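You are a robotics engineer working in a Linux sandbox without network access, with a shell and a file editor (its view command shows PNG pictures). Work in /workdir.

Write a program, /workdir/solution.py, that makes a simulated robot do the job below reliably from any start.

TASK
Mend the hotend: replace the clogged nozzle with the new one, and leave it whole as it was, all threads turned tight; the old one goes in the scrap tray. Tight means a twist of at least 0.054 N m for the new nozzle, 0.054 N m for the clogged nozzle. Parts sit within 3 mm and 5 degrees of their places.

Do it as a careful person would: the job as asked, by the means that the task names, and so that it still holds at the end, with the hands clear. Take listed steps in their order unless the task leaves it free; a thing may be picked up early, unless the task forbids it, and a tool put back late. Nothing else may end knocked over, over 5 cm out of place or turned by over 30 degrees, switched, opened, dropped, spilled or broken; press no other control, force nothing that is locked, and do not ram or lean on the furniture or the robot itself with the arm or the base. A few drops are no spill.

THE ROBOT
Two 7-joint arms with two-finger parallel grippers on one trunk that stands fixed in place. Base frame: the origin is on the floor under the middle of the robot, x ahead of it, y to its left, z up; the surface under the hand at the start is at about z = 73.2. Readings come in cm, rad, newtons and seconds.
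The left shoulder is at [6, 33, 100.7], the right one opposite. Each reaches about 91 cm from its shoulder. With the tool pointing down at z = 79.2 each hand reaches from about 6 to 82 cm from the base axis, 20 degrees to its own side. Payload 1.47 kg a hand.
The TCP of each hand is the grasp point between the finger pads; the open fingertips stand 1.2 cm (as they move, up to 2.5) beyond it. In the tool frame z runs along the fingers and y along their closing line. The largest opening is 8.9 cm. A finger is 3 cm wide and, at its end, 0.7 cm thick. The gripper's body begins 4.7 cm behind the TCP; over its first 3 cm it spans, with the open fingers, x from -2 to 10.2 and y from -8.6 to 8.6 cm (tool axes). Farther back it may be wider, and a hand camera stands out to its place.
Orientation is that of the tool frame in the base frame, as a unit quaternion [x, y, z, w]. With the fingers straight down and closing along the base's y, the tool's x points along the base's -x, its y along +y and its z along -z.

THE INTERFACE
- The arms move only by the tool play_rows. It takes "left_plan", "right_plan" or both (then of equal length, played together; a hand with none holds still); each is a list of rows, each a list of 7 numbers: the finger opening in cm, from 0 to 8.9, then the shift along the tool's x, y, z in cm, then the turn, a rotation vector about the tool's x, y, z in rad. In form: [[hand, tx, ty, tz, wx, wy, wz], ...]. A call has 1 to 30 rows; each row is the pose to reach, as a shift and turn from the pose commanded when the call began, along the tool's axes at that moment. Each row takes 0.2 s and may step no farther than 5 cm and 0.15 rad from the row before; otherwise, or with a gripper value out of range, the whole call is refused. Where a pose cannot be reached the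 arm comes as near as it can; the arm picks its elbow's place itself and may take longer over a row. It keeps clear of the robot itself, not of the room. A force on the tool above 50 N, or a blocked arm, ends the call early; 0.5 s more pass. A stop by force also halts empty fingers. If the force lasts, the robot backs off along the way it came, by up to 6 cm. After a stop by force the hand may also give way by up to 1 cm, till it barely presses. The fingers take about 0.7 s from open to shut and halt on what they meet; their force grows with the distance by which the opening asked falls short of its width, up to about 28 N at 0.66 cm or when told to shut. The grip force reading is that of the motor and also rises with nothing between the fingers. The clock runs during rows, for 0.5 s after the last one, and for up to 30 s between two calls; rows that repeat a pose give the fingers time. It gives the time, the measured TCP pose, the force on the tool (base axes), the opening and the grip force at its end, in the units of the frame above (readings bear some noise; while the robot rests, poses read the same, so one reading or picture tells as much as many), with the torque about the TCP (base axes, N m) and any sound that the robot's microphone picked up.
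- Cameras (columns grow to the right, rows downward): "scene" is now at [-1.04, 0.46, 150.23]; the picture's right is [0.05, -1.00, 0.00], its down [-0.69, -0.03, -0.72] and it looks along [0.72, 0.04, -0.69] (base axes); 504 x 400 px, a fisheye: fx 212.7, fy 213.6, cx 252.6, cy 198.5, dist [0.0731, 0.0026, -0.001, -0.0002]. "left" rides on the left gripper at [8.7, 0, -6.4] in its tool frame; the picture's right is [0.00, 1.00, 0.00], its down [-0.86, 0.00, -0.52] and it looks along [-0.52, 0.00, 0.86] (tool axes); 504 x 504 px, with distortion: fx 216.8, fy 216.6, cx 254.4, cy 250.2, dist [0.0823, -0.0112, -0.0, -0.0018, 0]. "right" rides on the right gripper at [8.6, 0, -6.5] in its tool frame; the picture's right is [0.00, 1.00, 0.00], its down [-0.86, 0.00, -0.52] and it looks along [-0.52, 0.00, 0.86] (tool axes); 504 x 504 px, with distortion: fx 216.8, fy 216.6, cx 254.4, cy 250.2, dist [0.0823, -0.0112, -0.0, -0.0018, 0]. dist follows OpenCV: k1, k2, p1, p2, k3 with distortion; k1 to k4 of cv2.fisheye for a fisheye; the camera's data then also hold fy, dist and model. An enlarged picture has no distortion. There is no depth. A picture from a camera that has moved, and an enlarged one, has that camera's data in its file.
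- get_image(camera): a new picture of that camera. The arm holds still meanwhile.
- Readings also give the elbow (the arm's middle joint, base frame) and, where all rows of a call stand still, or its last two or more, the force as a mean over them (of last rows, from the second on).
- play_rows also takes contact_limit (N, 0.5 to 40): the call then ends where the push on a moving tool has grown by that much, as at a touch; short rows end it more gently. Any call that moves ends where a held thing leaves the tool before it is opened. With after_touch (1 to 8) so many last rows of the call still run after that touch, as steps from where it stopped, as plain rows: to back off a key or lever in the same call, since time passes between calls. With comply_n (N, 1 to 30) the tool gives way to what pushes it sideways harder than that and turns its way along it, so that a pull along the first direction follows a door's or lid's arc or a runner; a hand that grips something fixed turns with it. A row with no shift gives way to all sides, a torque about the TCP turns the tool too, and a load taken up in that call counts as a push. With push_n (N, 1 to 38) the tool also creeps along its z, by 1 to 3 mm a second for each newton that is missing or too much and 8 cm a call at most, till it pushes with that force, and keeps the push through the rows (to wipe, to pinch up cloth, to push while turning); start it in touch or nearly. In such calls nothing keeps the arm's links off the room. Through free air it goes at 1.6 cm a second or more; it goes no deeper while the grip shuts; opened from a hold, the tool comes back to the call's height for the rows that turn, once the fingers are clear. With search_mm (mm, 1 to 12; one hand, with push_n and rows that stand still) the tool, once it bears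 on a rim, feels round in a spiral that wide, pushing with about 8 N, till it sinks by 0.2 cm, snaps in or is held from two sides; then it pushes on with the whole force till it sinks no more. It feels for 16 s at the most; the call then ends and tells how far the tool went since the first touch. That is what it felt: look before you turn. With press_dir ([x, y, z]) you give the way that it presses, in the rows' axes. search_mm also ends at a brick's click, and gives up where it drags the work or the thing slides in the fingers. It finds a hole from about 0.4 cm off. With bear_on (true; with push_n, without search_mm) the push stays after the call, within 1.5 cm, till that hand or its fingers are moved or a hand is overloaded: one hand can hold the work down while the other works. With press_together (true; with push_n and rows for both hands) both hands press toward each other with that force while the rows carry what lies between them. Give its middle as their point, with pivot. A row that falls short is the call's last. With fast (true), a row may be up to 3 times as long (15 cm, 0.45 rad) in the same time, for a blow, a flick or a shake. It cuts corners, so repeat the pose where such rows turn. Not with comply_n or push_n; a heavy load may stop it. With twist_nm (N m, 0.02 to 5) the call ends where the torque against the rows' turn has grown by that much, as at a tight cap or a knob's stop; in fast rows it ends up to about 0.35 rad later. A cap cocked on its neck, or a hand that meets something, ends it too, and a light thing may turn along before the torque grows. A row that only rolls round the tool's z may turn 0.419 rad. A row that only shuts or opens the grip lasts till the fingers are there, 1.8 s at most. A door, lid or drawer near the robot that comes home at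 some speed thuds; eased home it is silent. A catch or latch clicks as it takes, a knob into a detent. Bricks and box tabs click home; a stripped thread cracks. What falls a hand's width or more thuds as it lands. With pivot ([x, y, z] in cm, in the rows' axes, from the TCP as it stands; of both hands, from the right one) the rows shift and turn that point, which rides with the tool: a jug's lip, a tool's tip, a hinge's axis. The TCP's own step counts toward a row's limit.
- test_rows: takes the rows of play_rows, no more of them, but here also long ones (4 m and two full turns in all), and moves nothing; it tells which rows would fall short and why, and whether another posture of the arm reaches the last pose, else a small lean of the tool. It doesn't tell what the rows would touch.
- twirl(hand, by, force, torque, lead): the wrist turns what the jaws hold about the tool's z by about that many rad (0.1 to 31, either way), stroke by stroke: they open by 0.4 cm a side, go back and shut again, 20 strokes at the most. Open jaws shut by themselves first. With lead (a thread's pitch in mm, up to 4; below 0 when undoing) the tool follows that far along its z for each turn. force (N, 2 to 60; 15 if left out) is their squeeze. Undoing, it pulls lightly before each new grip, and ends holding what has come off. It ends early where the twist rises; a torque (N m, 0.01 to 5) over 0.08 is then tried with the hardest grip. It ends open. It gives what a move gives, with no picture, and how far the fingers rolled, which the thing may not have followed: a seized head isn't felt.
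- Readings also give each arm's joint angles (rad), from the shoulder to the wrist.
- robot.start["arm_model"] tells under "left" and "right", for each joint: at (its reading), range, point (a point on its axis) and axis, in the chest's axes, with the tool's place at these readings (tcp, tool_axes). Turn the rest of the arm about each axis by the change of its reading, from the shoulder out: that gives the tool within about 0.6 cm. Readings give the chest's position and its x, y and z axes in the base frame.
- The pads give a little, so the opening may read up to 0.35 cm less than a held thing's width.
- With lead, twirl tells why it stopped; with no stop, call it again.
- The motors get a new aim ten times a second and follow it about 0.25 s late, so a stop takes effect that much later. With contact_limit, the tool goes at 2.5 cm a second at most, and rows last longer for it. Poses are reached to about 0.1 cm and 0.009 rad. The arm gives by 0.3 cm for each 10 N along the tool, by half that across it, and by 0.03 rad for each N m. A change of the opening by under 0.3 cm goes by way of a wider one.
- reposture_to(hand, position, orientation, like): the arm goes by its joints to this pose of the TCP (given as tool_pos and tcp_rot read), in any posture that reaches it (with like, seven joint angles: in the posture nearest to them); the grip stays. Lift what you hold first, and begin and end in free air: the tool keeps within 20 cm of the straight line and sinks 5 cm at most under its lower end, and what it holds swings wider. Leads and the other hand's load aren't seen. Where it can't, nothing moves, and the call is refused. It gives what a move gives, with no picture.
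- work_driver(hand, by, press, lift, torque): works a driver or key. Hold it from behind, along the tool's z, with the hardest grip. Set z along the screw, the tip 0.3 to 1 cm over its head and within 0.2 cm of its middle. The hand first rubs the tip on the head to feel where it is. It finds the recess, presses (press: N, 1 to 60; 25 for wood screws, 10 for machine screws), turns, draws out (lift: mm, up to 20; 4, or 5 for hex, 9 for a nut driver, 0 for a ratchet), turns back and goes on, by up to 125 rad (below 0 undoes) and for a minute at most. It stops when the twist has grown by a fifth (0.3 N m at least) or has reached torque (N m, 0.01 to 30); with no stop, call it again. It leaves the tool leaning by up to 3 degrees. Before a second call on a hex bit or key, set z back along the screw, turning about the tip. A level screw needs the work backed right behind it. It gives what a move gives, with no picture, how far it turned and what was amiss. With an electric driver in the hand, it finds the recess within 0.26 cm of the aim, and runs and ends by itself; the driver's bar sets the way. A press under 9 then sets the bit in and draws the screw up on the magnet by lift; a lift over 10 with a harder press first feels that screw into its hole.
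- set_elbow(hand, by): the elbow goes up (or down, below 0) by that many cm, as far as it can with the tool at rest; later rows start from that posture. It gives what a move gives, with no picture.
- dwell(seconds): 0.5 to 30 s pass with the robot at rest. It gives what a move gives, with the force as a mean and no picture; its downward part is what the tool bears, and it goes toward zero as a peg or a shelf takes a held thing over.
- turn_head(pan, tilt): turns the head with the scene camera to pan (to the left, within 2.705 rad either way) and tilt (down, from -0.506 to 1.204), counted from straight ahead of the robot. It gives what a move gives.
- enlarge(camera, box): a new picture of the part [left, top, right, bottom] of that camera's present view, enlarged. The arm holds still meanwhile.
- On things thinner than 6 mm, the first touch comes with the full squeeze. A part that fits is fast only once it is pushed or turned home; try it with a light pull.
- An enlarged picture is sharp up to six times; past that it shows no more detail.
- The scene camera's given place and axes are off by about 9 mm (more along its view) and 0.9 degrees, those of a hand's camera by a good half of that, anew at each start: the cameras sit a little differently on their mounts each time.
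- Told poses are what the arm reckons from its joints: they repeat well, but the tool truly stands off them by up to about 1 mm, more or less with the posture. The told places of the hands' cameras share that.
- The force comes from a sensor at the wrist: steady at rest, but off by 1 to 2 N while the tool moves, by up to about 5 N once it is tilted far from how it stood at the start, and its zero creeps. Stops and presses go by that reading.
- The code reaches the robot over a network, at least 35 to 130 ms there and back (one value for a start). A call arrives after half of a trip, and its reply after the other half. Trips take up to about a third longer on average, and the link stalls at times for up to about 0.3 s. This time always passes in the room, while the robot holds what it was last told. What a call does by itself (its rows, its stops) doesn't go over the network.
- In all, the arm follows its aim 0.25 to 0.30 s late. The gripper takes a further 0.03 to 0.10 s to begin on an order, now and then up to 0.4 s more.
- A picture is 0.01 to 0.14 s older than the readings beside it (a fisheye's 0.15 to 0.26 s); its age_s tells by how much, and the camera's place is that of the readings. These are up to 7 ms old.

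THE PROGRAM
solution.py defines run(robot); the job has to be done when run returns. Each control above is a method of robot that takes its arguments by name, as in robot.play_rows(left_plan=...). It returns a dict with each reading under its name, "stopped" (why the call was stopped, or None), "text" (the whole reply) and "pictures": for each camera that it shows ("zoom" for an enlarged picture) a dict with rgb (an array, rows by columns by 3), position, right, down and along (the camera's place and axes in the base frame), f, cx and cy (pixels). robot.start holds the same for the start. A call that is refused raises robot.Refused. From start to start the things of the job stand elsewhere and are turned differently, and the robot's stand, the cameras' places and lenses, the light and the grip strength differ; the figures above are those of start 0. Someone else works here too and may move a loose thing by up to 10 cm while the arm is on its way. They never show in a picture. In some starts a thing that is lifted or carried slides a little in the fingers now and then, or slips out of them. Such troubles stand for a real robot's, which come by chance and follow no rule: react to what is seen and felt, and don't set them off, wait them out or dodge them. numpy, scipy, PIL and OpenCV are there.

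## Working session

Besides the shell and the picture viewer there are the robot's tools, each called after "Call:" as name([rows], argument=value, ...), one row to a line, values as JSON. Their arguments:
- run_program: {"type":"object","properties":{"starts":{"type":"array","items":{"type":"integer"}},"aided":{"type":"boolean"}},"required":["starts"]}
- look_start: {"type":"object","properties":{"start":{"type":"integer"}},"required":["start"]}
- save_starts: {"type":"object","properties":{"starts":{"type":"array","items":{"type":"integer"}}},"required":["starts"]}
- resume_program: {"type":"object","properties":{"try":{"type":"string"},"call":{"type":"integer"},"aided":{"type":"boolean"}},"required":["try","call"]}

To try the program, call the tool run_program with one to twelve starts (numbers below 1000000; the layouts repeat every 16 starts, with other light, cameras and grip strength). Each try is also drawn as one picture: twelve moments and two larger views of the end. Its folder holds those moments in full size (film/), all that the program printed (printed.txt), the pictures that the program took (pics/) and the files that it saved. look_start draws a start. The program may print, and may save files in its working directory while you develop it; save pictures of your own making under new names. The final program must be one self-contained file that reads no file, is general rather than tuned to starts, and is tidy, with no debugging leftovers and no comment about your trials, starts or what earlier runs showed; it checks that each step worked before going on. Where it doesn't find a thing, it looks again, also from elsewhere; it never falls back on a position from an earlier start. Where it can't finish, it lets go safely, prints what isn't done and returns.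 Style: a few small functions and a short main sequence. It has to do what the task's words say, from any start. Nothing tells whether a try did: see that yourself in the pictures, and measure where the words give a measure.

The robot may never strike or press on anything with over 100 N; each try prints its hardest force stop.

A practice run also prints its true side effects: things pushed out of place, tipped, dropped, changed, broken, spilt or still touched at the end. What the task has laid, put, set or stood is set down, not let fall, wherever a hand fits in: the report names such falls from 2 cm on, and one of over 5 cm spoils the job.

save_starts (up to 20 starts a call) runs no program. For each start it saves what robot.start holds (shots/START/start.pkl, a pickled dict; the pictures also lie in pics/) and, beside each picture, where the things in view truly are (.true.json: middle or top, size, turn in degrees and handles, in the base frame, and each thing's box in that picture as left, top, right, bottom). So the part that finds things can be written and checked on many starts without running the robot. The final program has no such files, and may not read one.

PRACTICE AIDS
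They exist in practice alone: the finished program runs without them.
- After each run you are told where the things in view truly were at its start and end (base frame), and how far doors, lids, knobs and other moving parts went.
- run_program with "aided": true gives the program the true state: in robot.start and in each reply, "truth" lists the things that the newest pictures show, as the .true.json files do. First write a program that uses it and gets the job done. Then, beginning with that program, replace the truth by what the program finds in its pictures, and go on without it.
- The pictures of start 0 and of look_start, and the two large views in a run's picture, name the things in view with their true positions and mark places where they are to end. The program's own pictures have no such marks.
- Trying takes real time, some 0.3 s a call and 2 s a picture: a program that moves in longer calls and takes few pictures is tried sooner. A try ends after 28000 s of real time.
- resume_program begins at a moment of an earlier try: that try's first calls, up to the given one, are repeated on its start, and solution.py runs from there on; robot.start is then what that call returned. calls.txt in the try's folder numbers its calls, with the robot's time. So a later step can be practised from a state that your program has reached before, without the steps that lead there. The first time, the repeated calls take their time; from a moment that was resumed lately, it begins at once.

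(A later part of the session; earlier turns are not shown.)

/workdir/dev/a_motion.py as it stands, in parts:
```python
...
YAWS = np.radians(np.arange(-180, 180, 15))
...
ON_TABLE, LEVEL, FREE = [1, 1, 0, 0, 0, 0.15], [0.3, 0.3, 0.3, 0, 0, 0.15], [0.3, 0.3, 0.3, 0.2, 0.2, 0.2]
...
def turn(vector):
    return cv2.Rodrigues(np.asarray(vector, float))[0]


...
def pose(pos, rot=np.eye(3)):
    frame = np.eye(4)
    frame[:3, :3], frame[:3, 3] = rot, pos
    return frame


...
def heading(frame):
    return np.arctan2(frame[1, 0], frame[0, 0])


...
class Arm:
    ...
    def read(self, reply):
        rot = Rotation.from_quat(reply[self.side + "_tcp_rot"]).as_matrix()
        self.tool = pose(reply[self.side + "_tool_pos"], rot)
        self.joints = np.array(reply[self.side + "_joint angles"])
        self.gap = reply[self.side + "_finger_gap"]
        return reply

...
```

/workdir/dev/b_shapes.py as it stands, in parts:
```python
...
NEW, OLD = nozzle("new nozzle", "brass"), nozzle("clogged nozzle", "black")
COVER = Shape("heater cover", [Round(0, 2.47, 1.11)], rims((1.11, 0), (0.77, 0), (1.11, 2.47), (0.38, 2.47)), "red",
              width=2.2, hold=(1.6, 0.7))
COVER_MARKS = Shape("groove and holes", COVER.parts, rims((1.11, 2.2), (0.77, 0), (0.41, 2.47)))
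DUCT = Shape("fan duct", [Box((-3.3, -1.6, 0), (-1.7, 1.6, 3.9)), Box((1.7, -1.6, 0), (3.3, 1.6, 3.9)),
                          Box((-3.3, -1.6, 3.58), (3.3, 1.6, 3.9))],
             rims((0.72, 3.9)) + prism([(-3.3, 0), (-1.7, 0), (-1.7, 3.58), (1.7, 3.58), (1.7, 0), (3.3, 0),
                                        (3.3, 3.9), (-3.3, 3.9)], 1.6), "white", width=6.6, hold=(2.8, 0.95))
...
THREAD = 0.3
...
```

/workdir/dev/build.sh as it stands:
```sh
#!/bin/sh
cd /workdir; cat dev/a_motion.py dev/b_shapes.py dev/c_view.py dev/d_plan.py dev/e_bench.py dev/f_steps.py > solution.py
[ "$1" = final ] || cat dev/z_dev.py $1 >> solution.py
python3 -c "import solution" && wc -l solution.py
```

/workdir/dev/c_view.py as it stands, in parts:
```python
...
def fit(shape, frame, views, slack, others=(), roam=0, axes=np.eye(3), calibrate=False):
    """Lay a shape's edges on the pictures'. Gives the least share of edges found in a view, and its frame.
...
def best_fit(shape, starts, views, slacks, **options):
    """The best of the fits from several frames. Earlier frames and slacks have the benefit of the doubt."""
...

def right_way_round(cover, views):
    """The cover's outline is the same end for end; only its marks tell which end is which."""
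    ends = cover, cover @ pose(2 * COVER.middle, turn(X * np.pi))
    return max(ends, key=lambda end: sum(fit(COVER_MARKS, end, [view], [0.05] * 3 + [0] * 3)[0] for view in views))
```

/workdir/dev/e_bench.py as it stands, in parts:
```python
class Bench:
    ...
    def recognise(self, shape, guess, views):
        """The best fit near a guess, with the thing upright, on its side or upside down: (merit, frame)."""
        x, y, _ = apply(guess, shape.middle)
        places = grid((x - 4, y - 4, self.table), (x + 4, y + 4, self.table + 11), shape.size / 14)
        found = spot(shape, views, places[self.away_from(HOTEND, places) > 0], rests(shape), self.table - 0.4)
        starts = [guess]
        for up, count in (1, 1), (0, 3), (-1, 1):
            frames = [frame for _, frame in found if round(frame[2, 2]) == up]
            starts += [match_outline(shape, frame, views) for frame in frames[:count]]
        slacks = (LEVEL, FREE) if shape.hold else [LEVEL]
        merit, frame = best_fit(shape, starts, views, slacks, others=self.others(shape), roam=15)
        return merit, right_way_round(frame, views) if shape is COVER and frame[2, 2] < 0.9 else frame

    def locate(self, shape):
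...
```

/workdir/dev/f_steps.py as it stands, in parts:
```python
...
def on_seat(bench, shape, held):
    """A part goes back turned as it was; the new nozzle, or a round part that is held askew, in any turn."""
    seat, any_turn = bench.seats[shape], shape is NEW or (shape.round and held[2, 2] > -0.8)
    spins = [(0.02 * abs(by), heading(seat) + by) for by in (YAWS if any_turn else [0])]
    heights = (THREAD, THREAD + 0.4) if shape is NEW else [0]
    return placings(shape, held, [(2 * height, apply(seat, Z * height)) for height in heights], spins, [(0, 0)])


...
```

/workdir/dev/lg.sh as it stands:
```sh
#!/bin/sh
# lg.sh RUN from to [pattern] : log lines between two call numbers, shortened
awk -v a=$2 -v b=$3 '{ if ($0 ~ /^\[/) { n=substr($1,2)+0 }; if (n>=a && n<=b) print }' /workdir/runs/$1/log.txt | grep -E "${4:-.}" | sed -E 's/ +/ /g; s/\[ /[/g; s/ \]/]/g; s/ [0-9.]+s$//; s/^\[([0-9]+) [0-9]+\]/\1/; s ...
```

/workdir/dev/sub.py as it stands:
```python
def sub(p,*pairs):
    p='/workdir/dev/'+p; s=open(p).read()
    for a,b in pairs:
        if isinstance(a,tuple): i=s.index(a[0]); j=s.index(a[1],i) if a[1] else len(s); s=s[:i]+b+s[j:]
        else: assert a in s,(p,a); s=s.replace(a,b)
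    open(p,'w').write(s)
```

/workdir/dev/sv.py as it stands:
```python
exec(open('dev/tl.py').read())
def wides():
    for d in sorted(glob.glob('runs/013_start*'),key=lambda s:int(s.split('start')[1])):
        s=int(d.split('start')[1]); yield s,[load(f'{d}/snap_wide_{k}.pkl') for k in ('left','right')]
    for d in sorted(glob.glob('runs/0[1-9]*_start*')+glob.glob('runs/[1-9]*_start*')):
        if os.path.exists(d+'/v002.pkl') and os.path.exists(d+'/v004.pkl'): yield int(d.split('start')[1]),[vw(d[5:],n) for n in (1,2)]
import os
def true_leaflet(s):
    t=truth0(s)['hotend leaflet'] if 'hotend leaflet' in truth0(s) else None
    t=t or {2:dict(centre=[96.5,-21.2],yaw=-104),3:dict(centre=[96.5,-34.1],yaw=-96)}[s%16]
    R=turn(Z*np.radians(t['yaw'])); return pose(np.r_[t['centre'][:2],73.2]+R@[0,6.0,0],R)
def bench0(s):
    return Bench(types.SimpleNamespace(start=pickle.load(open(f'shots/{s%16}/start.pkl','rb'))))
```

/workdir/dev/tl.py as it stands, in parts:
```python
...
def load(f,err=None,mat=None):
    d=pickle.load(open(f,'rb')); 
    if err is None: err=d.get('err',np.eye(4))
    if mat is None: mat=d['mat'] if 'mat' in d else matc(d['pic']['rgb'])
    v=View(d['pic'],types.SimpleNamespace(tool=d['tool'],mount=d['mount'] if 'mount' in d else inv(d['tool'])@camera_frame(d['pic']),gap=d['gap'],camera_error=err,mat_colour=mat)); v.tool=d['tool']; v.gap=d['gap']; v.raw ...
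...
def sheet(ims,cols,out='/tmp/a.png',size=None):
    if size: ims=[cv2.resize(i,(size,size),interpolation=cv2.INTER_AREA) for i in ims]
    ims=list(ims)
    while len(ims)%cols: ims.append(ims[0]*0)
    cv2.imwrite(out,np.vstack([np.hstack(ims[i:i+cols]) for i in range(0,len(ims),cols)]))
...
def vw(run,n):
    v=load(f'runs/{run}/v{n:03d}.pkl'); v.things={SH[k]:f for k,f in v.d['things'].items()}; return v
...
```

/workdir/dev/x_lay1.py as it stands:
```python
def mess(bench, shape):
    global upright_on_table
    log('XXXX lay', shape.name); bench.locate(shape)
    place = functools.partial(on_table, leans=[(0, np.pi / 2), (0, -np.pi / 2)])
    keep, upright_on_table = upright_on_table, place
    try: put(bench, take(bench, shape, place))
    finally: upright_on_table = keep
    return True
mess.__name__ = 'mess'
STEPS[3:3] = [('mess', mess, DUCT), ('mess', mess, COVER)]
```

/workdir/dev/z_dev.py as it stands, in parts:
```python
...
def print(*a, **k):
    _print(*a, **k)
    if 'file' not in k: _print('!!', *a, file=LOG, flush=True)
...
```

```bash
cd /workdir && cat dev/reg.py dev/reg2.py; sed -n 1,63p dev/tl.py | head -40; for s in 2 5 6 9 11 15; do echo $s $(dev/lg.sh 033_start$s 0 900 "lower|=====" | awk '/=====/{printf " | "} /lower/{printf "%s ", $3}'); done
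```

```text
# regression of locate's two-view fits and the survey's sights on saved views: reg.py [first run] [name]
import sys,os,collections
exec(open('dev/sv.py').read())
first=sys.argv[1]; only=sys.argv[2:] 
R=collections.defaultdict(list)
for run in sorted(os.listdir('runs')):
  if run<first or not os.path.exists(f'runs/{run}/v004.pkl'): continue
  for f in sorted(glob.glob(f'runs/{run}/f*.pkl')):
    name,starts,ns,F,m=pickle.load(open(f,'rb'))
    if len(ns)!=2 or (only and not any(o in name for o in only)): continue
    shape=SH[name]; V=[vw(run,k) for k in ns]; t=V[1].T.get(name) or V[0].T.get(name); table=V[0].d['table']
    if not t or 'centre' not in t: continue
    middle=apply(starts[0],shape.middle)
    if norm(middle[:2]-t['centre'][:2])>4: continue
    b=Bench.__new__(Bench); b.things=V[0].things; b.table=table; t0=time.time(); m2,G=b.recognise(shape,pose(middle+[2,1,9]-shape.middle),V); sp=[[time.time()-t0]]
    e=norm((apply(G,shape.middle)-t['centre'])[:2]); R[name].append((m2,e,sp[0][0]))
    if e>.3 or m2<.25: print(run,ns,name,'old %.2f new %.2f err %.2f secs %.2f'%(m,m2,e,sp[0][0]),t['centre'],t.get('tilt'),G[2,2].round(2),flush=True)
for k,v in R.items(): print(k,len(v),'merit',np.percentile(np.array(v)[:,0],[0,10,50]),'secs',np.percentile(np.array(v)[:,2],[0,10,50]))
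# regression of the survey
import sys,os
exec(open('dev/sv.py').read())
seen=set()
for run in sorted(os.listdir('runs'),reverse=True):
  s=int(run.split('start')[1])
  if run<sys.argv[1] or s in seen or not os.path.exists(f'runs/{run}/v013.pkl'): continue
  seen.add(s); b=bench0(s); W=[vw(run,n) for n in (1,2)]; C=[vw(run,n) for n in (3,4)]; b.map_mat(W); T=truth0(s)
  e=lambda F,sh,n:norm((apply(F,sh.middle)-T[n]['centre'])[:2])
  m,H=b.sight_in_any(HOTEND,W); m1,L=b.sight(LEAFLET,W); m2,H2=b.sight(HOTEND,C[:1]); o='%-13s hot %.2f e%.1f close %.2f e%.1f leaf %.2f e%.1f'%(run,m,e(H,HOTEND,'fan duct'),m2,e(H2,HOTEND,'fan duct'),m1,norm((L[:3,3]-true_leaflet(s)[:3,3])[:2]))
  err=vw(run,13).d['err']; C[0].error=err
  for sh in BLOCK,TRAY:
    m,F=b.sight(sh,C[:1]); o+=' | %.2f %.2f'%(m,fit(sh,F,C[:1],ON_TABLE,roam=6)[0])
  m,F=b.sight_in_any(NEW,C); o+=' | new %.2f e%.1f'%(m,e(F,NEW,'new nozzle') if 'new nozzle' in T else -1); print(o,flush=True)
import pickle,glob,json,time,types
for _f in ('a_motion','b_shapes','c_view','d_plan','e_bench','f_steps'): exec(open(f'dev/{_f}.py').read())
np.set_printoptions(suppress=True, precision=3, linewidth=220)
errs=pickle.load(open('dev/errs.pkl','rb'))
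def matc(rgb):
    p=rgb.reshape(-1,3).astype(float); return np.median(p[(p[:,1]>1.05*p[:,0])&(p[:,1]>p[:,2])&(p[:,1]>50)],0)
def load(f,err=None,mat=None):
    d=pickle.load(open(f,'rb')); 
    if err is None: err=d.get('err',np.eye(4))
    if mat is None: mat=d['mat'] if 'mat' in d else matc(d['pic']['rgb'])
    v=View(d['pic'],types.SimpleNamespace(tool=d['tool'],mount=d['mount'] if 'mount' in d else inv(d['tool'])@camera_frame(d['pic']),gap=d['gap'],camera_error=err,mat_colour=mat)); v.tool=d['tool']; v.gap=d['gap']; v.raw=d['pic']['rgb']; v.T={t['name']:t for t in d.get('truth') or []}; v.d=d; return v
def draw(v,items,k=1,others=()):
    im=cv2.resize(v.raw[:,:,::-1],None,fx=k,fy=k,interpolation=cv2.INTER_CUBIC).copy()
    for sh,F in items:
        P=apply(F,sh.edges(apply(np.linalg.inv(F),v.eye()))[0]); P=P[in_sight(P,v.eye(),[(sh,F),v.fingers,*others])]
        for u in (np.clip(v.project(P),-99,999)+.5)*k-.5: cv2.circle(im,(int(u[0]*16),int(u[1]*16)),14,(255,0,255),-1,cv2.LINE_AA,4)
    return im
def sheet(ims,cols,out='/tmp/a.png',size=None):
    if size: ims=[cv2.resize(i,(size,size),interpolation=cv2.INTER_AREA) for i in ims]
    ims=list(ims)
    while len(ims)%cols: ims.append(ims[0]*0)
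    cv2.imwrite(out,np.vstack([np.hstack(ims[i:i+cols]) for i in range(0,len(ims),cols)]))
def tune(make,par,sets,names=None,steps=(.04,.02,.01),slack=None):
    def cost(p):
        sh=make(**p); c=0
        for F,V in sets:
            if slack is not None: F=fit(sh,F,V,slack)[1]
            for v in V:
                P,N,fo,w=match_edges(sh,F,v,(),5); m=((v.project(apply(F,P))-fo)*N).sum(1); c+=np.sum(w*np.exp(-m**2/3))
        return c
    best=cost(par)
    for st in steps:
        for k in names or par:
            for sg in (1,-1):
                while True:
                    p=dict(par); p[k]=round(p[k]+sg*st,3); c=cost(p)
                    if c>best+1e-4: par,best=p,c
                    else: break
    return par,best
def yaws(n,span=2*np.pi): return np.array([turn(Z*a) for a in np.arange(n)*span/n])
2 | DUCT | COV | OLD | DUCT | COV | NEW NEW | COV | DUCT DUCT
5 | DUCT | COV | OLD | DUCT | COV | NEW | COV | DUCT
6 | DUCT | COV | OLD | DUCT | COV | NEW | COV | DUCT DUCT DUCT DUCT DUCT DUCT DUCT DUCT DUCT DUCT DUCT
9 | DUCT | COV | OLD | DUCT | COV | NEW | COV | DUCT
11 | DUCT | COV | OLD | DUCT | COV | NEW | COV | DUCT
15 | DUCT | COV | OLD | DUCT | COV | NEW NEW | COV | DUCT DUCT DUCT DUCT DUCT DUCT DUCT DUCT DUCT DUCT DUCT DUCT DUCT DUCT
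```

```bash
cd /workdir && cat > /tmp/t.py <<'E'
import sys,os,collections
exec(open('dev/sv.py').read())
out=[]
for run in sorted(os.listdir('runs')):
  if run<'024' or not os.path.exists(f'runs/{run}/v004.pkl'): continue
  for f in sorted(glob.glob(f'runs/{run}/f*.pkl')):
    name,starts,ns,F,m=pickle.load(open(f,'rb'))
    if len(ns)!=2 or name!='fan duct' or m<.25 or F[2,2]>.9: continue
    V=[vw(run,k) for k in ns]
    ends=F,F@pose(2*DUCT.middle,turn(X*np.pi))
    a=[sum(fit(DUCT,e,[v],[.05]*3+[0]*3)[0] for v in V)/2 for e in ends]
    b=[best_fit(DUCT,[e],V,(LEVEL,FREE))[0] for e in ends]
    print(run,ns,'m %.2f'%m,F[2,2].round(1),np.round(a,2),np.round(b,2))
E
python3 /tmp/t.py
```

```text
027_start1 [65, 66] m 0.81 -0.0 [0.92 0.67] [0.81 0.49]
027_start3 [38, 39] m 0.80 -0.0 [0.96 0.69] [0.8  0.48]
027_start4 [38, 39] m 0.52 0.0 [0.88 0.63] [0.52 0.33]
027_start9 [61, 62] m 0.77 0.0 [0.86 0.6 ] [0.77 0.4 ]
028_start1 [38, 39] m 0.79 0.0 [0.93 0.69] [0.79 0.49]
028_start1 [62, 63] m 0.79 0.0 [0.93 0.65] [0.79 0.45]
028_start12 [38, 39] m 0.60 -0.0 [0.88 0.64] [0.6  0.37]
028_start12 [41, 42] m 0.65 -0.0 [0.91 0.67] [0.66 0.41]
028_start12 [45, 46] m 0.59 -0.0 [0.89 0.67] [0.59 0.36]
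028_start12 [72, 73] m 0.79 0.0 [0.92 0.64] [0.79 0.41]
028_start2 [38, 39] m 0.71 0.0 [0.93 0.65] [0.71 0.42]
028_start2 [65, 66] m 0.73 0.0 [0.95 0.67] [0.73 0.44]
029_start1 [38, 39] m 0.77 -0.0 [0.91 0.67] [0.77 0.44]
029_start1 [78, 79] m 0.82 -1.0 [0.91 0.63] [0.82 0.47]
029_start1 [82, 83] m 0.84 -0.0 [0.94 0.69] [0.84 0.5 ]
029_start2 [38, 39] m 0.67 -0.0 [0.94 0.67] [0.67 0.41]
029_start2 [61, 62] m 0.74 -1.0 [0.87 0.64] [0.74 0.44]
029_start2 [65, 66] m 0.75 -0.0 [0.95 0.67] [0.75 0.43]
033_start11 [57, 58] m 0.59 -0.0 [0.86 0.64] [0.59 0.37]
033_start15 [42, 43] m 0.71 0.0 [0.89 0.64] [0.71 0.34]
033_start15 [66, 67] m 0.74 0.0 [0.89 0.62] [0.74 0.39]
033_start15 [74, 75] m 0.43 0.0 [0.68 0.95] [0.43 0.7 ]
033_start15 [91, 92] m 0.71 0.0 [0.9  0.64] [0.71 0.34]
033_start2 [61, 62] m 0.74 -0.0 [0.92 0.64] [0.74 0.41]
033_start5 [57, 58] m 0.59 -0.0 [0.87 0.6 ] [0.59 0.3 ]
033_start6 [57, 58] m 0.59 0.0 [0.86 0.6 ] [0.59 0.33]
033_start9 [57, 58] m 0.86 0.0 [0.96 0.7 ] [0.86 0.5 ]
```

```bash
cd /workdir && python3 - <<'E'
exec(open('dev/sub.py').read())
sub('f_steps.py',
(('    """A part goes back turned as it was;','    heights = (THREAD'),'''    """A part goes back turned as it was, the duct only when held from above. A round one held askew may be turned."""
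    seat, askew = bench.seats[shape], held[2, 2] > -0.8
    if askew and shape is DUCT:
        return []
    spins = [(0.02 * abs(by), heading(seat) + by) for by in (YAWS if askew or shape is NEW else [0])]
'''))
sub('c_view.py',
(('def right_way_round',''),'''def right_way_round(shape, frame, views):
    """The cover's outline and the duct's are much the same end for end; the lines inside tell which end is which."""
    marks = COVER_MARKS if shape is COVER else shape
    ends = frame, frame @ pose(2 * shape.middle, turn(X * np.pi))
    return max(ends, key=lambda end: sum(fit(marks, end, [view], [0.05] * 3 + [0] * 3)[0] for view in views))
'''))
sub('e_bench.py',
('''        return merit, right_way_round(frame, views) if shape is COVER and frame[2, 2] < 0.9 else frame
''','''        return merit, right_way_round(shape, frame, views) if shape in (COVER, DUCT) and frame[2, 2] < 0.9 else frame
'''))
E
dev/build.sh dev/x_lay1.py; awk 'length>120{print FILENAME": "FNR": "length}' dev/[a-f]_[mspb]*.py dev/c_view.py
```

```text
1179 solution.py
```

Call:
run_program(starts=[3,6,10,15], aided=true)

```text
start 3: the program ran to its end; ended at 808 s after 343 calls; force stops 0; side effects: none; picture: runs/034_start3/film.png
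truly, at the start (base frame, cm): new nozzle middle [79.9, -35.2, 74.9], turned 117.0 degrees; heater cover middle [72.5, -26.0, 81.0], turned -90.0 degrees; fan duct middle [72.5, -26.0, 80.8], turned -90.0 degrees; scrap top [66.3, -3.8, 73.6], turned -81.0 degrees; flat fuse middle [68.3, 16.0, 75.0], turned 0.0 degrees; scrap tray middle [66.3, -3.8, 74.6], turned -81.0 degrees; flat fuse middle [68.3, 22.0, 75.0], turned 0.0 degrees; terminal plug middle [73.3, 13.2, 75.0], turned -90.0 degrees; terminal plug middle [73.3, 19.0, 74.9], turned -90.0 degrees; terminal plug middle [73.3, 24.8, 74.9], turned -90.0 degrees
truly, at the end (base frame, cm): new nozzle middle [72.5, -26.0, 81.2], turned 121.0 degrees; heater cover middle [72.5, -26.0, 81.0], turned -162.0 degrees; fan duct middle [72.5, -26.0, 80.8], turned -90.0 degrees; clogged nozzle middle [67.5, -4.5, 75.3], turned 30.0 degrees; scrap top [66.3, -3.8, 73.6], turned -81.0 degrees; scrap tray middle [66.3, -3.8, 74.6], turned -81.0 degrees; hotend leaflet middle [96.5, -34.1, 86.5], turned -96.0 degrees; terminal plug middle [73.3, 13.2, 75.0], turned -90.0 degrees
The hotend is mended.

start 6: the program ran to its end; ended at 918 s after 442 calls; force stops 0; side effects: none; picture: runs/034_start6/film.png
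truly, at the start (base frame, cm): new nozzle middle [47.6, 0.3, 74.9], turned 148.0 degrees; heater cover middle [59.0, 2.5, 81.0], turned -180.0 degrees; fan duct middle [59.0, 2.5, 80.8], turned -180.0 degrees; clogged nozzle middle [59.0, 2.5, 81.2], turned -180.0 degrees; scrap top [66.1, 12.2, 73.6], turned 158.0 degrees; hotend leaflet middle [72.4, -19.6, 86.5], turned -176.0 degrees; scrap tray middle [66.1, 12.2, 74.6], turned 158.0 degrees
truly, at the end (base frame, cm): new nozzle middle [59.0, 2.5, 81.2], turned 150.0 degrees; heater cover middle [59.0, 2.5, 81.0], turned -159.0 degrees; fan duct middle [59.0, 2.5, 80.8], turned 180.0 degrees; clogged nozzle middle [67.2, 12.8, 75.3], turned -122.0 degrees; scrap top [66.1, 12.2, 73.6], turned 158.0 degrees; scrap tray middle [66.1, 12.2, 74.6], turned 158.0 degrees; hotend leaflet middle [72.4, -19.6, 86.5], turned -176.0 degrees; terminal plug middle [98.2, 1.7, 75.0], turned -180.0 degrees
Trying again: the fan duct has moved.
Trying again: the heater cover does not go down into its place.
The hotend is mended.

start 10: the program ran to its end; ended at 2158 s after 944 calls; force stops 1, the hardest at 54 N; side effects: none; picture: runs/034_start10/film.png
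truly, at the start (base frame, cm): new nozzle middle [32.5, 0.6, 73.9], turned 82.0 degrees; heater cover middle [59.0, 2.5, 81.0], turned -180.0 degrees; fan duct middle [59.0, 2.5, 80.8], turned -180.0 degrees; clogged nozzle middle [59.0, 2.5, 81.2], turned 180.0 degrees; scrap top [81.3, 4.1, 73.6], turned 176.0 degrees; hotend leaflet middle [71.3, -18.7, 86.5], turned 173.0 degrees
truly, at the end (base frame, cm): new nozzle middle [59.0, 2.5, 81.2], turned 176.0 degrees; heater cover middle [59.0, 2.5, 81.0], turned -103.0 degrees; fan duct middle [41.6, 5.6, 76.3], turned 50.0 degrees; clogged nozzle middle [79.2, 4.1, 74.3], turned 103.0 degrees; scrap top [81.2, 4.1, 73.6], turned 177.0 degrees
Trying again: the fingers met something on the way to the fan duct.
Trying again: the fan duct slipped out of the fingers.
Trying again: the fan duct slipped out of the fingers.
Trying again: the fan duct is not to be found.
Trying again: the fan duct is not to be found.
Trying again: the fan duct is not to be found.
Trying again: the fan duct is not to be found.
Trying again: the fan duct is not to be found.
Trying again: the fan duct is not to be found.
Trying again: there is no free way for the arm.
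Trying again: there is no free way for the arm.
Trying again: there is no free way for the arm.
Stopped: it would not work. Not done: refit the fan duct.

start 15: the program ran to its end; ended at 785 s after 332 calls; force stops 0; side effects: none; picture: runs/034_start15/film.png
truly, at the start (base frame, cm): new nozzle middle [46.6, -8.7, 74.9], turned 159.0 degrees; heater cover middle [59.0, 2.5, 81.0], turned -180.0 degrees; fan duct middle [59.0, 2.5, 80.8], turned -180.0 degrees; clogged nozzle middle [59.0, 2.5, 81.2], turned -180.0 degrees; scrap top [73.9, 6.8, 73.6], turned -171.0 degrees; hotend leaflet middle [64.7, -25.7, 86.5], turned 165.0 degrees
truly, at the end (base frame, cm): new nozzle middle [59.0, 2.5, 81.2], turned 163.0 degrees; heater cover middle [59.0, 2.5, 81.0], turned -122.0 degrees; fan duct middle [59.0, 2.5, 80.8], turned 180.0 degrees; clogged nozzle middle [73.0, 7.7, 75.3], turned 175.0 degrees; scrap top [73.9, 6.8, 73.6], turned -171.0 degrees; scrap tray middle [73.9, 6.8, 74.6], turned -171.0 degrees; hotend leaflet middle [64.7, -25.7, 86.5], turned 165.0 degrees
Trying again: the fan duct has moved.
Trying again: the heater cover slipped out of the fingers.
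The hotend is mended.
```

```bash
cd /workdir; grep -n "XXXX\|!!\|=====" runs/034_start10/log.txt | cut -c1-100 | head -20; n=$(grep "===== bring fan duct on_seat" runs/034_start10/log.txt | sed -E 's/^\[([0-9]+).*/\1/'); dev/lg.sh 034_start10 $n $((n+150))
```

```text
15:[30 35] ===== bring fan duct on_table
24:[61 88] ===== bring heater cover on_table
33:[92 143] ===== bring clogged nozzle in_tray
52:[141 343] ===== mess fan duct
53:[141 343] XXXX lay fan duct
58:!! Trying again: the fingers met something on the way to the fan duct.
59:[154 375] XXXX lay fan duct
64:!! Trying again: the fan duct slipped out of the fingers.
65:[169 404] XXXX lay fan duct
73:[195 452] ===== mess heater cover
74:[195 452] XXXX lay heater cover
85:[220 520] ===== screw_in
99:[269 686] ===== bring heater cover on_seat
109:[301 748] ===== bring fan duct on_seat
114:!! Trying again: the fan duct slipped out of the fingers.
138:!! Trying again: the fan duct is not to be found.
163:!! Trying again: the fan duct is not to be found.
189:!! Trying again: the fan duct is not to be found.
215:!! Trying again: the fan duct is not to be found.
242:!! Trying again: the fan duct is not to be found.
301 fit COV v [61, 62] merit 0.82 at [59. 2.51 79.75]  hd 74 shift [-0. 0.12 -0.04] err [-0. 0.02 -0.01] 0
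301 ===== bring DUCT on_seat
307 fit DUCT v [63, 64] merit 0.69 at [41.99 12.2 74.76] axis [0.01 1. 0.01] hd -0 shift [-0.01 0.12 -0.46] err [0. 0.05 -0.01] 90
307 reach DUCT [42.01 15.65 75.63] yaw 90 tilt -60 room 7.00
311 fit DUCT v [65] merit 0.65 at [42.07 12.13 74.76] axis [0. 1. 0.01] hd -0 shift [0.07 -0.07 0.] err [0.08 -0.02 -0.01] 90
316 reposture_to stopped: stopped (left hand): the held thing left the tool; the commanded pose is now the measured one z 85.27 F [1.8, 0.0, 0.5] gap 1.53
!! Trying again: the DUCT slipped out of the fingers.
324 fit DUCT v [66, 67] merit 0.16 at [40.03 7.09 75.4] axis [0.82 -0.58 -0.02] hd 55 shift [-6.31 -1.12 0.58] err [0.02 0.36 -0.93] 158
330 fit DUCT v [68, 69] merit 0.07 at [61.15 0.77 74.96] axis [0.99 0.01 -0.11] hd 89 shift [4.07 -1.7 -5.98] err [21.48 -4.81 -1.56] 158
333 sight DUCT [70] 0.48 [41.35 6.8 77.07] -165
339 fit DUCT v [71, 72] merit 0.18 at [41.7 6.09 77.38] axis [0.03 -0.02 -1.] hd -127 shift [0.42 -0.75 0.31] err [0.17 0.45 -0.87] 158
342 sight DUCT [70, 73] 0.15 [61.09 22.4 71.92] -180
348 fit DUCT v [74, 75] merit 0.04 at [67.74 29.26 58.19]  hd 179 shift [6.65 6.86 -13.73] err [26.14 23.66 -16.16] 158
348 sight DUCT [73] 0.17 [38.36 21.8 73.17] -180
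354 fit DUCT v [76, 77] merit 0.02 at [38.68 20.53 71.33] axis [0.01 1. 0.] hd 180 shift [0.34 0.68 -3.79] err [-2.91 16.88 -4.97] 158
357 sight DUCT [70, 78] 0.17 [71.26 22.4 76.52] -180
363 fit DUCT v [79, 80] merit 0.03 at [74.55 25.12 62.92] axis [-0.32 0.12 0.94] hd -93 shift [2.67 2.94 -9.82] err [32.34 19.74 -11.55] 158
363 sight DUCT [73, 78] 0.01 [77.85 23. 72.62] -150
363 sight DUCT [78] 0.27 [37.26 -50.12 75.12] 15
366 sight DUCT [81] 0.53 [38.47 6.57 75.12] 60
372 fit DUCT v [82, 83] merit 0.20 at [42.11 5.74 78.22] axis [-0. 0. -1.] hd -127 shift [1.95 0.14 1.15] err [0.51 0.14 -0.03] 158
375 sight DUCT [81, 84] 0.37 [74.85 -7. 77.52] -15
381 fit DUCT v [85, 86] merit 0.17 at [79.85 -11.74 77.15] axis [0. 0. -1.] hd 173 shift [4.99 -4.74 -4.27] err [38.25 -17.34 -1.1] 158
381 sight DUCT [84] 0.44 [52.72 -10.6 77.07] -105
388 sight DUCT [81, 88] 0.37 [62.89 -9.4 72.62] -15
394 fit DUCT v [89, 90] merit 0.09 at [62.54 -8.99 77.79] axis [-0.08 -0.12 -0.99] hd -10 shift [-0.51 0.17 1.29] err [20.78 -14.83 -0.44] 158
394 sight DUCT [84, 88] 0.48 [53.91 4.4 75.82] -120
400 fit DUCT v [91, 92] merit 0.14 at [57.51 3.15 73.87] axis [0. 1. 0.] hd 180 shift [3.6 0.7 0.] err [15.91 -0.5 -2.43] 158
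400 sight DUCT [88] 0.40 [57.5 -0.4 73.17] -180
406 fit DUCT v [93, 94] merit 0.04 at [54.32 1.26 72.58] axis [-0.07 -0.14 0.99] hd -80 shift [-3.32 1.39 -0.61] err [12.59 -4.61 -1.79] 158
!! Trying again: the DUCT is not to be found.
413 fit DUCT v [95, 96] merit 0.06 at [42.33 8.41 71.05]  hd -74 shift [-5.6 1.33 -1.8] err [0.73 2.81 -3.3] 158
419 fit DUCT v [97, 98] merit 0.05 at [56.78 6.66 74.34] axis [0.09 -1. 0.] hd 5 shift [-2.06 2.24 -6.38] err [15.35 -0.88 -1.96] 158
422 sight DUCT [99] 0.37 [44.94 6.2 73.17] -15
428 fit DUCT v [100, 101] merit 0.24 at [40.99 5.47 78.1] axis [0.25 -0.06 -0.97] hd -124 shift [-3.47 -0.86 1.09] err [-0.13 -0.26 -0.09] 158
431 sight DUCT [99, 102] 0.20 [61.69 23. 75.82] -180
437 fit DUCT v [103, 104] merit 0.02 at [67.29 23.2 64.16] axis [0.05 0.99 -0.12] hd 177 shift [5.7 2.13 -9.95] err [25.79 19.53 -12.38] 158
437 sight DUCT [102] 0.19 [35.88 6.3 75.12] 105
443 fit DUCT v [105, 106] merit 0.21 at [42.01 5.88 78.34] axis [0.02 -0.08 -1.] hd -129 shift [4.29 -1.08 1.27] err [0.45 0.12 0.09] 158
446 sight DUCT [99, 107] 0.08 [68.27 23. 74.02] -165
```

```bash
cd /workdir && n=$(grep "===== bring heater cover on_seat" runs/034_start6/log.txt | sed -E 's/^\[([0-9]+).*/\1/'); dev/lg.sh 034_start6 $n $((n+135)) | grep -v "hand COV" | cut -c1-150; cat dev/fp.py dev/mv.py
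```

```text
251 fit NEW v [52, 53] merit 0.49 at [59.01 2.58 79.37]  hd 0 shift [0.01 0.01 -0.37] err [0.01 0.08 -0.08] 0
251 ===== bring COV on_seat
257 fit COV v [54, 55] merit 0.71 at [51.38 15.07 74.28] axis [0.51 0.86 0.] hd 149 shift [-0.07 0.08 0.09] err [0.02 0.03 -0.02] 90
257 reach COV [52.53 16.99 76.19] yaw 59 tilt -45 room 1.42
261 fit COV v [56] merit 0.96 at [51.35 15.05 74.28] axis [0.51 0.86 0.] hd 149 shift [-0.04 -0.02 0.] err [-0.02 0.01 -0.02] 90
269 held [-0.91 0.01 1.85] pitch 45.0 err [0.16 -0.05 -0.06] 0
274 lower COV aim [59. 2.54] got [0.08 0.01 0.9] F [1.5, -1.3, -1.0]
277 held [-0.91 0.01 1.85] pitch 45.0 err [0.13 -0.01 -0.03] 0
282 lower COV aim [59.02 2.54] got [0.03 -0.03 1.2] F [1.6, -0.1, 0.6]
285 held [-0.91 0.01 1.85] pitch 45.0 err [0.14 0.01 0.01] 0
290 lower COV aim [59.02 2.56] got [0.01 -0.01 1.23] F [4.4, -2.5, -0.6]
293 held [-0.91 0.01 1.85] pitch 45.0 err [0.14 -0.05 -0.01] 0
296 lower COV aim [59.04 2.58] got [-0.02 -0.03 1.22] F [4.0, -2.0, -0.1]
299 held [-0.91 0.01 1.85] pitch 45.0 err [0.17 -0.04 -0.] 0
304 lower COV aim [59.04 2.58] got [-0. -0. 1.55] F [5.8, -3.1, -2.7]
307 held [-0.91 0.01 1.85] pitch 45.0 err [0.13 -0.02 -0.04] 0
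312 lower COV aim [59.06 2.5] got [-0. 0.01 1.2] F [2.0, 0.1, 0.9]
315 held [-0.91 0.01 1.85] pitch 45.0 err [0.14 0.01 0.04] 0
320 lower COV aim [59. 2.52] got [-0. -0.02 1.21] F [3.5, -0.4, 0.1]
323 held [-0.91 0.01 1.85] pitch 45.0 err [0.14 0.02 -0.02] 0
328 lower COV aim [58.98 2.54] got [0.05 -0. 1.56] F [2.1, -1.0, -1.2]
331 held [-0.91 0.01 1.85] pitch 45.0 err [0.12 0.02 -0.04] 1
336 lower COV aim [58.98 2.54] got [0.05 -0.02 1.26] F [3.4, -1.0, 0.5]
339 held [-0.91 0.01 1.85] pitch 45.0 err [0.12 -0.04 -0.02] 0
344 lower COV aim [58.98 2.54] got [0.05 -0.07 1.23] F [1.7, -0.6, 0.5]
347 held [-0.91 0.01 1.86] pitch 45.0 err [0.12 0.02 -0.02] 0
352 lower COV aim [58.98 2.54] got [0.06 -0.03 1.22] F [3.0, -1.2, 0.6]
355 held [-0.91 0.01 1.86] pitch 45.0 err [0.13 -0.04 -0.02] 0
358 lower COV aim [58.98 2.54] got [0.08 -0.03 1.22] F [3.4, -1.2, 0.8]
361 held [-0.91 0.01 1.86] pitch 45.0 err [0.13 0.02 -0.01] 0
!! Trying again: the COV does not go down into its place.
362 refused reposture_to it found no way there; nothing moved
366 held [-0.86 0.03 1.77] pitch 45.0 err [0.02 0. -0.09] 88
371 lower COV aim [50.77 16.] got [-0.06 -0.03 -0.01] F [0.4, 0.1, -0.3]
371 let go COV [50.7 15.99 74.28] yaw -0 tilt -45
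380 fit COV v [71, 72] merit 0.69 at [50.76 16.09 74.27] axis [1. -0.01 -0.] hd 90 shift [0.06 0.11 -0.01] err [-0. -0.02 -0.03] 90
380 reach COV [53. 16.08 76.18] yaw -0 tilt -45 room 0.88
384 fit COV v [73] merit 0.97 at [50.76 16.08 74.27] axis [1. -0. -0.] hd 90 shift [-0.01 -0.01 0.] err [-0.01 -0.02 -0.03] 90
import sys; exec(open('dev/tl.py').read())
ims=[]; run=None
for a in sys.argv[3:]:
    if '_' in a: run=a
    elif a[0]=='v': ims.append(vw(run,int(a[1:])).raw[:,:,::-1].copy())
    else: ims+=fitpic(run,int(a))
sheet(ims,int(sys.argv[1]),size=int(sys.argv[2]))
import sys,glob,pickle,numpy as np
for run in sys.argv[1:]:
    last={}
    for f in sorted(glob.glob(f'/workdir/runs/{run}/v*.pkl')):
        d=pickle.load(open(f,'rb'))
        for t in d.get('truth') or []:
            if t['name'] in ('hotend leaflet','scrap tray') and 'centre' in t:
                c=np.array(t['centre']); p=last.get(t['name'])
                if p is not None and np.abs(c-p[0]).max()>0.05: print(run,t['name'],p[1],'->',f[-8:-4],p[0],c,'tool',np.round(d['tool'][:3,3],1))
                last[t['name']]=(c,f[-8:-4])
```

```bash
cd /workdir && dev/lg.sh 034_start10 141 196 | cut -c1-190; grep -n "force\|50 N" runs/034_start10/log.txt | grep -v "as much as" | cut -c1-260; python3 - <<'E'
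exec(open('dev/sv.py').read())
r='034_start10'
import glob
ns=[34,35,36,37,38,39,40,41,65,66,71,72]
sheet([cv2.putText(vw(r,n).raw[:,:,::-1].copy(),str(n),(5,30),0,1,(0,255,255),2) for n in ns],4,size=320)
E
```

```text
141 fit OLD v [32, 33] merit 0.55 at [80.88 4.48 74.28] axis [-0.97 -0.22 0.] hd -77 shift [0.15 -1.03 -1.] err [-0.03 -0.01 -0.02] 90
141 ===== mess DUCT
141 XXXX lay DUCT
147 fit DUCT v [34, 35] merit 0.71 at [42.01 14.01 73.14]  hd -0 shift [0.01 -0.03 0.03] err [0. -0.08 -0.01] 0
147 reach DUCT [42.01 14.86 76.59] yaw -90 tilt 30 room 6.29
151 fit DUCT v [36] merit 0.73 at [41.96 14.02 73.14]  hd -0 shift [-0.05 0.01 0.] err [-0.04 -0.07 -0.01] 0
152 play_rows 4 stopped: stopped in row 11 (left hand): the force on the tool changed by as much as was asked; the commanded pose now lies on the row's line, as far along as t z 77.79 F [0.1
!! Trying again: the fingers met something on the way to the DUCT.
154 XXXX lay DUCT
160 fit DUCT v [37, 38] merit 0.78 at [50.65 14.76 73.12]  hd -178 shift [8.65 0.74 -0.02] err [-0.05 -0.04 -0.03] 0
160 reach DUCT [50.62 15.6 76.57] yaw -88 tilt 30 room 1.57
164 fit DUCT v [39] merit 0.67 at [50.68 14.76 73.12]  hd 2 shift [0.03 -0. 0.] err [-0.02 -0.04 -0.03] 0
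168 play_rows stopped: stopped in row 11 (left hand): the held thing left the tool; the commanded pose is now the measured one z 82.37 F [0.1, -1.5, 0.3] gap 0.0
!! Trying again: the DUCT slipped out of the fingers.
169 XXXX lay DUCT
176 fit DUCT v [40, 41] merit 0.76 at [50.73 12.58 73.17]  hd -179 shift [0.12 -2.18 -0.] err [-0.07 0.08 0.02] 0
176 reach DUCT [50.74 11.74 76.62] yaw 91 tilt 30 room 1.00
180 fit DUCT v [42] merit 0.34 at [50.76 12.52 73.17]  hd 1 shift [0.03 -0.06 0.] err [-0.04 0.02 0.02] 0
188 hand DUCT v [43] merit 0.73 at [42. 11.95 80.54] axis [-0. 1. 0.] hd 0 shift [-0.01 -0.11 -0.24] slid [-0.15 0.01 0.21] err [-0. -0.1 -0.05] 89
188 held [-0.39 0.02 1.] pitch 30.2 err [-0.01 -0.07 0.12] 89
193 lower DUCT aim [42. 12.05] got [0.01 0.03 0.48] F [1.0, -1.6, 0.8]
193 let go DUCT [42.02 12.08 75.25] yaw 90 tilt -60
195 ===== mess COV
195 XXXX lay COV
276:[933 2133]     reposture_to  stopped: stopped (left hand): the force on the tool passed its limit at 54 N (the readings are from after the stop); the commanded pose is now the measured one  z 85.46 F [-4.4, 12.2, 1.1] gap 8.91
```

View /tmp/a.png

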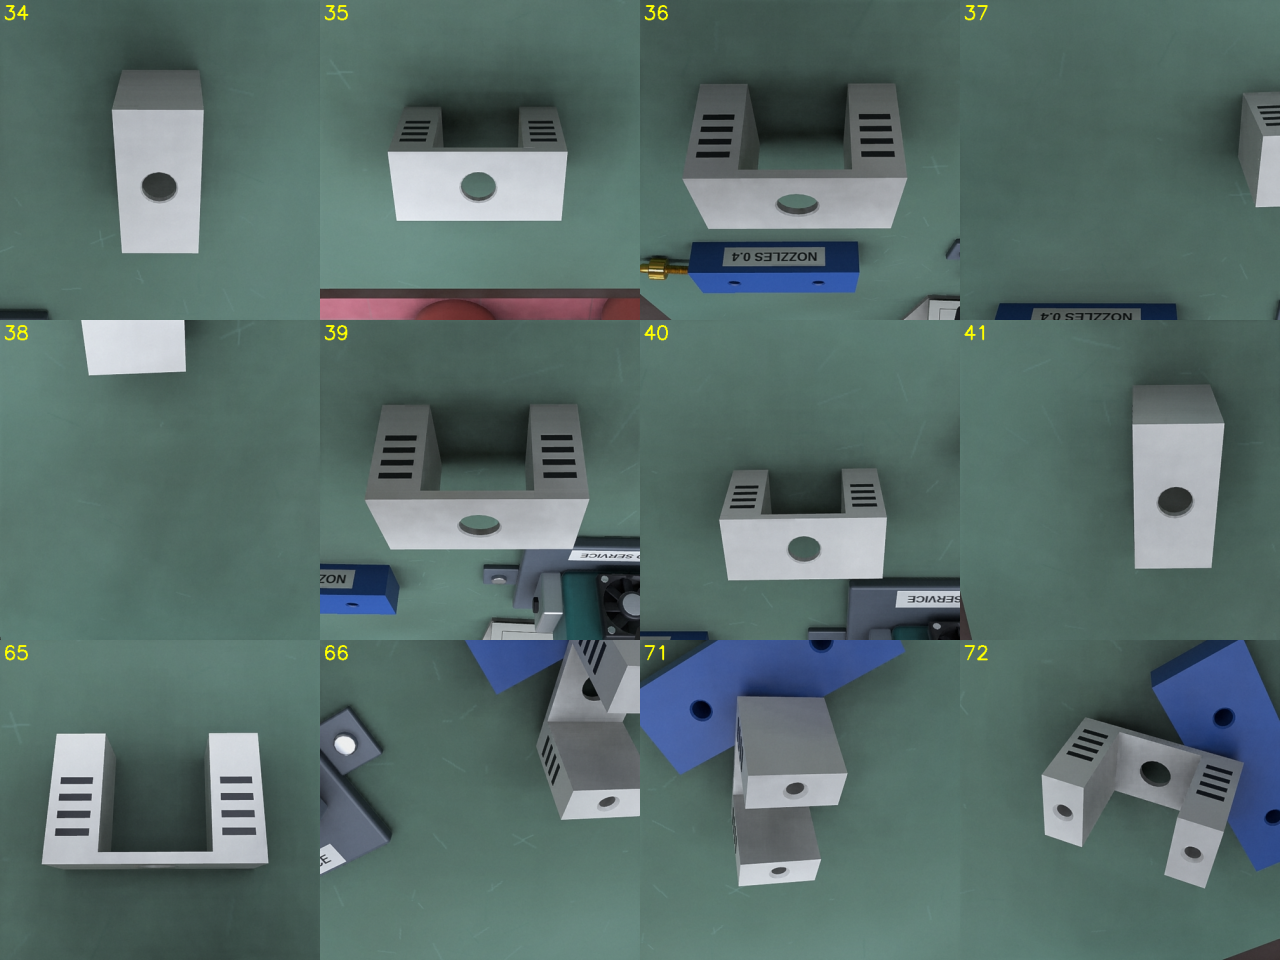

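```bash
cd /workdir && dev/lg.sh 034_start10 900 950 | cut -c1-170; python3 - <<'E'
exec(open('dev/sv.py').read())
r='034_start10'
import glob
fs=sorted(glob.glob(f'runs/{r}/v*.pkl'))
for f in fs[-7:]:
    d=pickle.load(open(f,'rb')); T=d['tool']; print(f[-8:],T[:3,3].round(1),T[:3,2].round(2),T[:3,0].round(2))
print({k:v[:3,3].round(1) for k,v in d['things'].items()})
n=len(fs)
sheet([cv2.putText(vw(r,k).raw[:,:,::-1].copy(),str(k),(5,30),0,1,(0,255,255),2) for k in range(n-5,n+1)],3,size=400)
E
tail -22 runs/034_start10/calls.txt | tr '\n' ';'
```

```text
901 fit DUCT v [255, 256] merit 0.06 at [54.24 4.04 71.58] axis [-0.08 -0.06 1.] hd -129 shift [-0.43 3.12 -1.6] err [12.48 -1.68 -2.78] 158
!! Trying again: the DUCT is not to be found.
908 fit DUCT v [257, 258] merit 0.12 at [41.13 7.58 73.77]  hd -22 shift [-6.8 0.51 0.93] err [-0.47 1.98 -0.58] 158
914 fit DUCT v [259, 260] merit 0.06 at [63.64 0.44 76.43] axis [-0. 0. -1.] hd -117 shift [4.63 -2.05 -6.24] err [22.04 -5.16 -1.82] 158
917 sight DUCT [261] 0.46 [42.55 7.4 73.17] -30
923 fit DUCT v [262, 263] merit 0.18 at [41.51 5.14 78.09] axis [0.04 -0.03 -1.] hd -130 shift [-0.96 -2.31 1.02] err [-0.01 -0.51 -0.16] 158
926 sight DUCT [261, 264] 0.05 [28.19 -7. 75.82] -90
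932 fit DUCT v [265, 266] merit 0.04 at [20.51 0.61 68.56] axis [1. -0. 0.] hd 90 shift [-5.73 7.6 -5.31] err [-19.14 -5. -7.74] 158
932 sight DUCT [264] 0.24 [32.97 -52. 73.17] -105
933 reposture_to stopped: stopped (left hand): the force on the tool passed its limit at 54 N (the readings are from after the stop); the commanded pose is now the measur
938 fit DUCT v [267, 268] merit 0.05 at [29.33 -51.61 78.87] axis [0. 0. -1.] hd 180 shift [-3.64 0.39 1.8] err [-12.27 -57.21 0.62] 158
!! Trying again: there is no free way for the arm.
!! Trying again: there is no free way for the arm.
!! Trying again: there is no free way for the arm.
!! Stopped: it would not work. Not done: refit the DUCT.
941 end
v262.pkl [44.6  7.4 86.2] [ 0. -0. -1.] [1. 0. 0.]
v263.pkl [42.5  9.4 86.3] [-0. -0. -1.] [ 0.  1. -0.]
v264.pkl [59.   5.2 95.5] [-0. -0. -1.] [ 0.  1. -0.]
v265.pkl [28.2 -5.  85. ] [-0.  0. -1.] [0. 1. 0.]
v266.pkl [30.2 -7.  85. ] [-0.    0.01 -1.  ] [ 1.  0. -0.]
v267.pkl [ 32.7 -46.1  85.5] [ 0.28 -0.48 -0.83] [ 0.5  -0.67  0.55]
v268.pkl [ 24.9 -38.2  94.7] [ 0.15 -0.26 -0.96] [-0.48  0.83 -0.3 ]
{'hotend': array([59. ,  2.5, 73.2]), 'leaflet': array([ 69.4, -24.6,  73.2]), 'other hand': array([ 45.1, -21. , 128. ]), 'nozzle holder': array([39.8,  1.3, 73.2]), 'scrap tray': array([81.3,  4. , 73.1]), 'clogged nozzle': array([80.9,  4.5, 74.3]), 'new nozzle': array([59. ,  2.5, 79.4]), 'heater cover': array([59. ,  2.5, 79.8]), 'fan duct': array([47.6,  6.1, 73.2])}
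920 2105.8 s enlarge;921 2108.5 s reposture_to;922 2109.5 s dwell;923 2109.6 s enlarge;924 2117.3 s reposture_to;925 2118.4 s dwell;926 2118.4 s get_image;927 2121.1 s reposture_to;928 2122.1 s dwell;929 2122.1 s enlarge;930 2124.8 s reposture_to;931 2125.9 s dwell;932 2125.9 s enlarge;933 2133.4 s reposture_to;934 2134.4 s dwell;935 2134.4 s enlarge;936 2140.9 s reposture_to;937 2141.9 s dwell;938 2142.0 s enlarge;939 2150.4 s play_rows;940 2154.1 s play_rows;941 2157.8 s play_rows;
```

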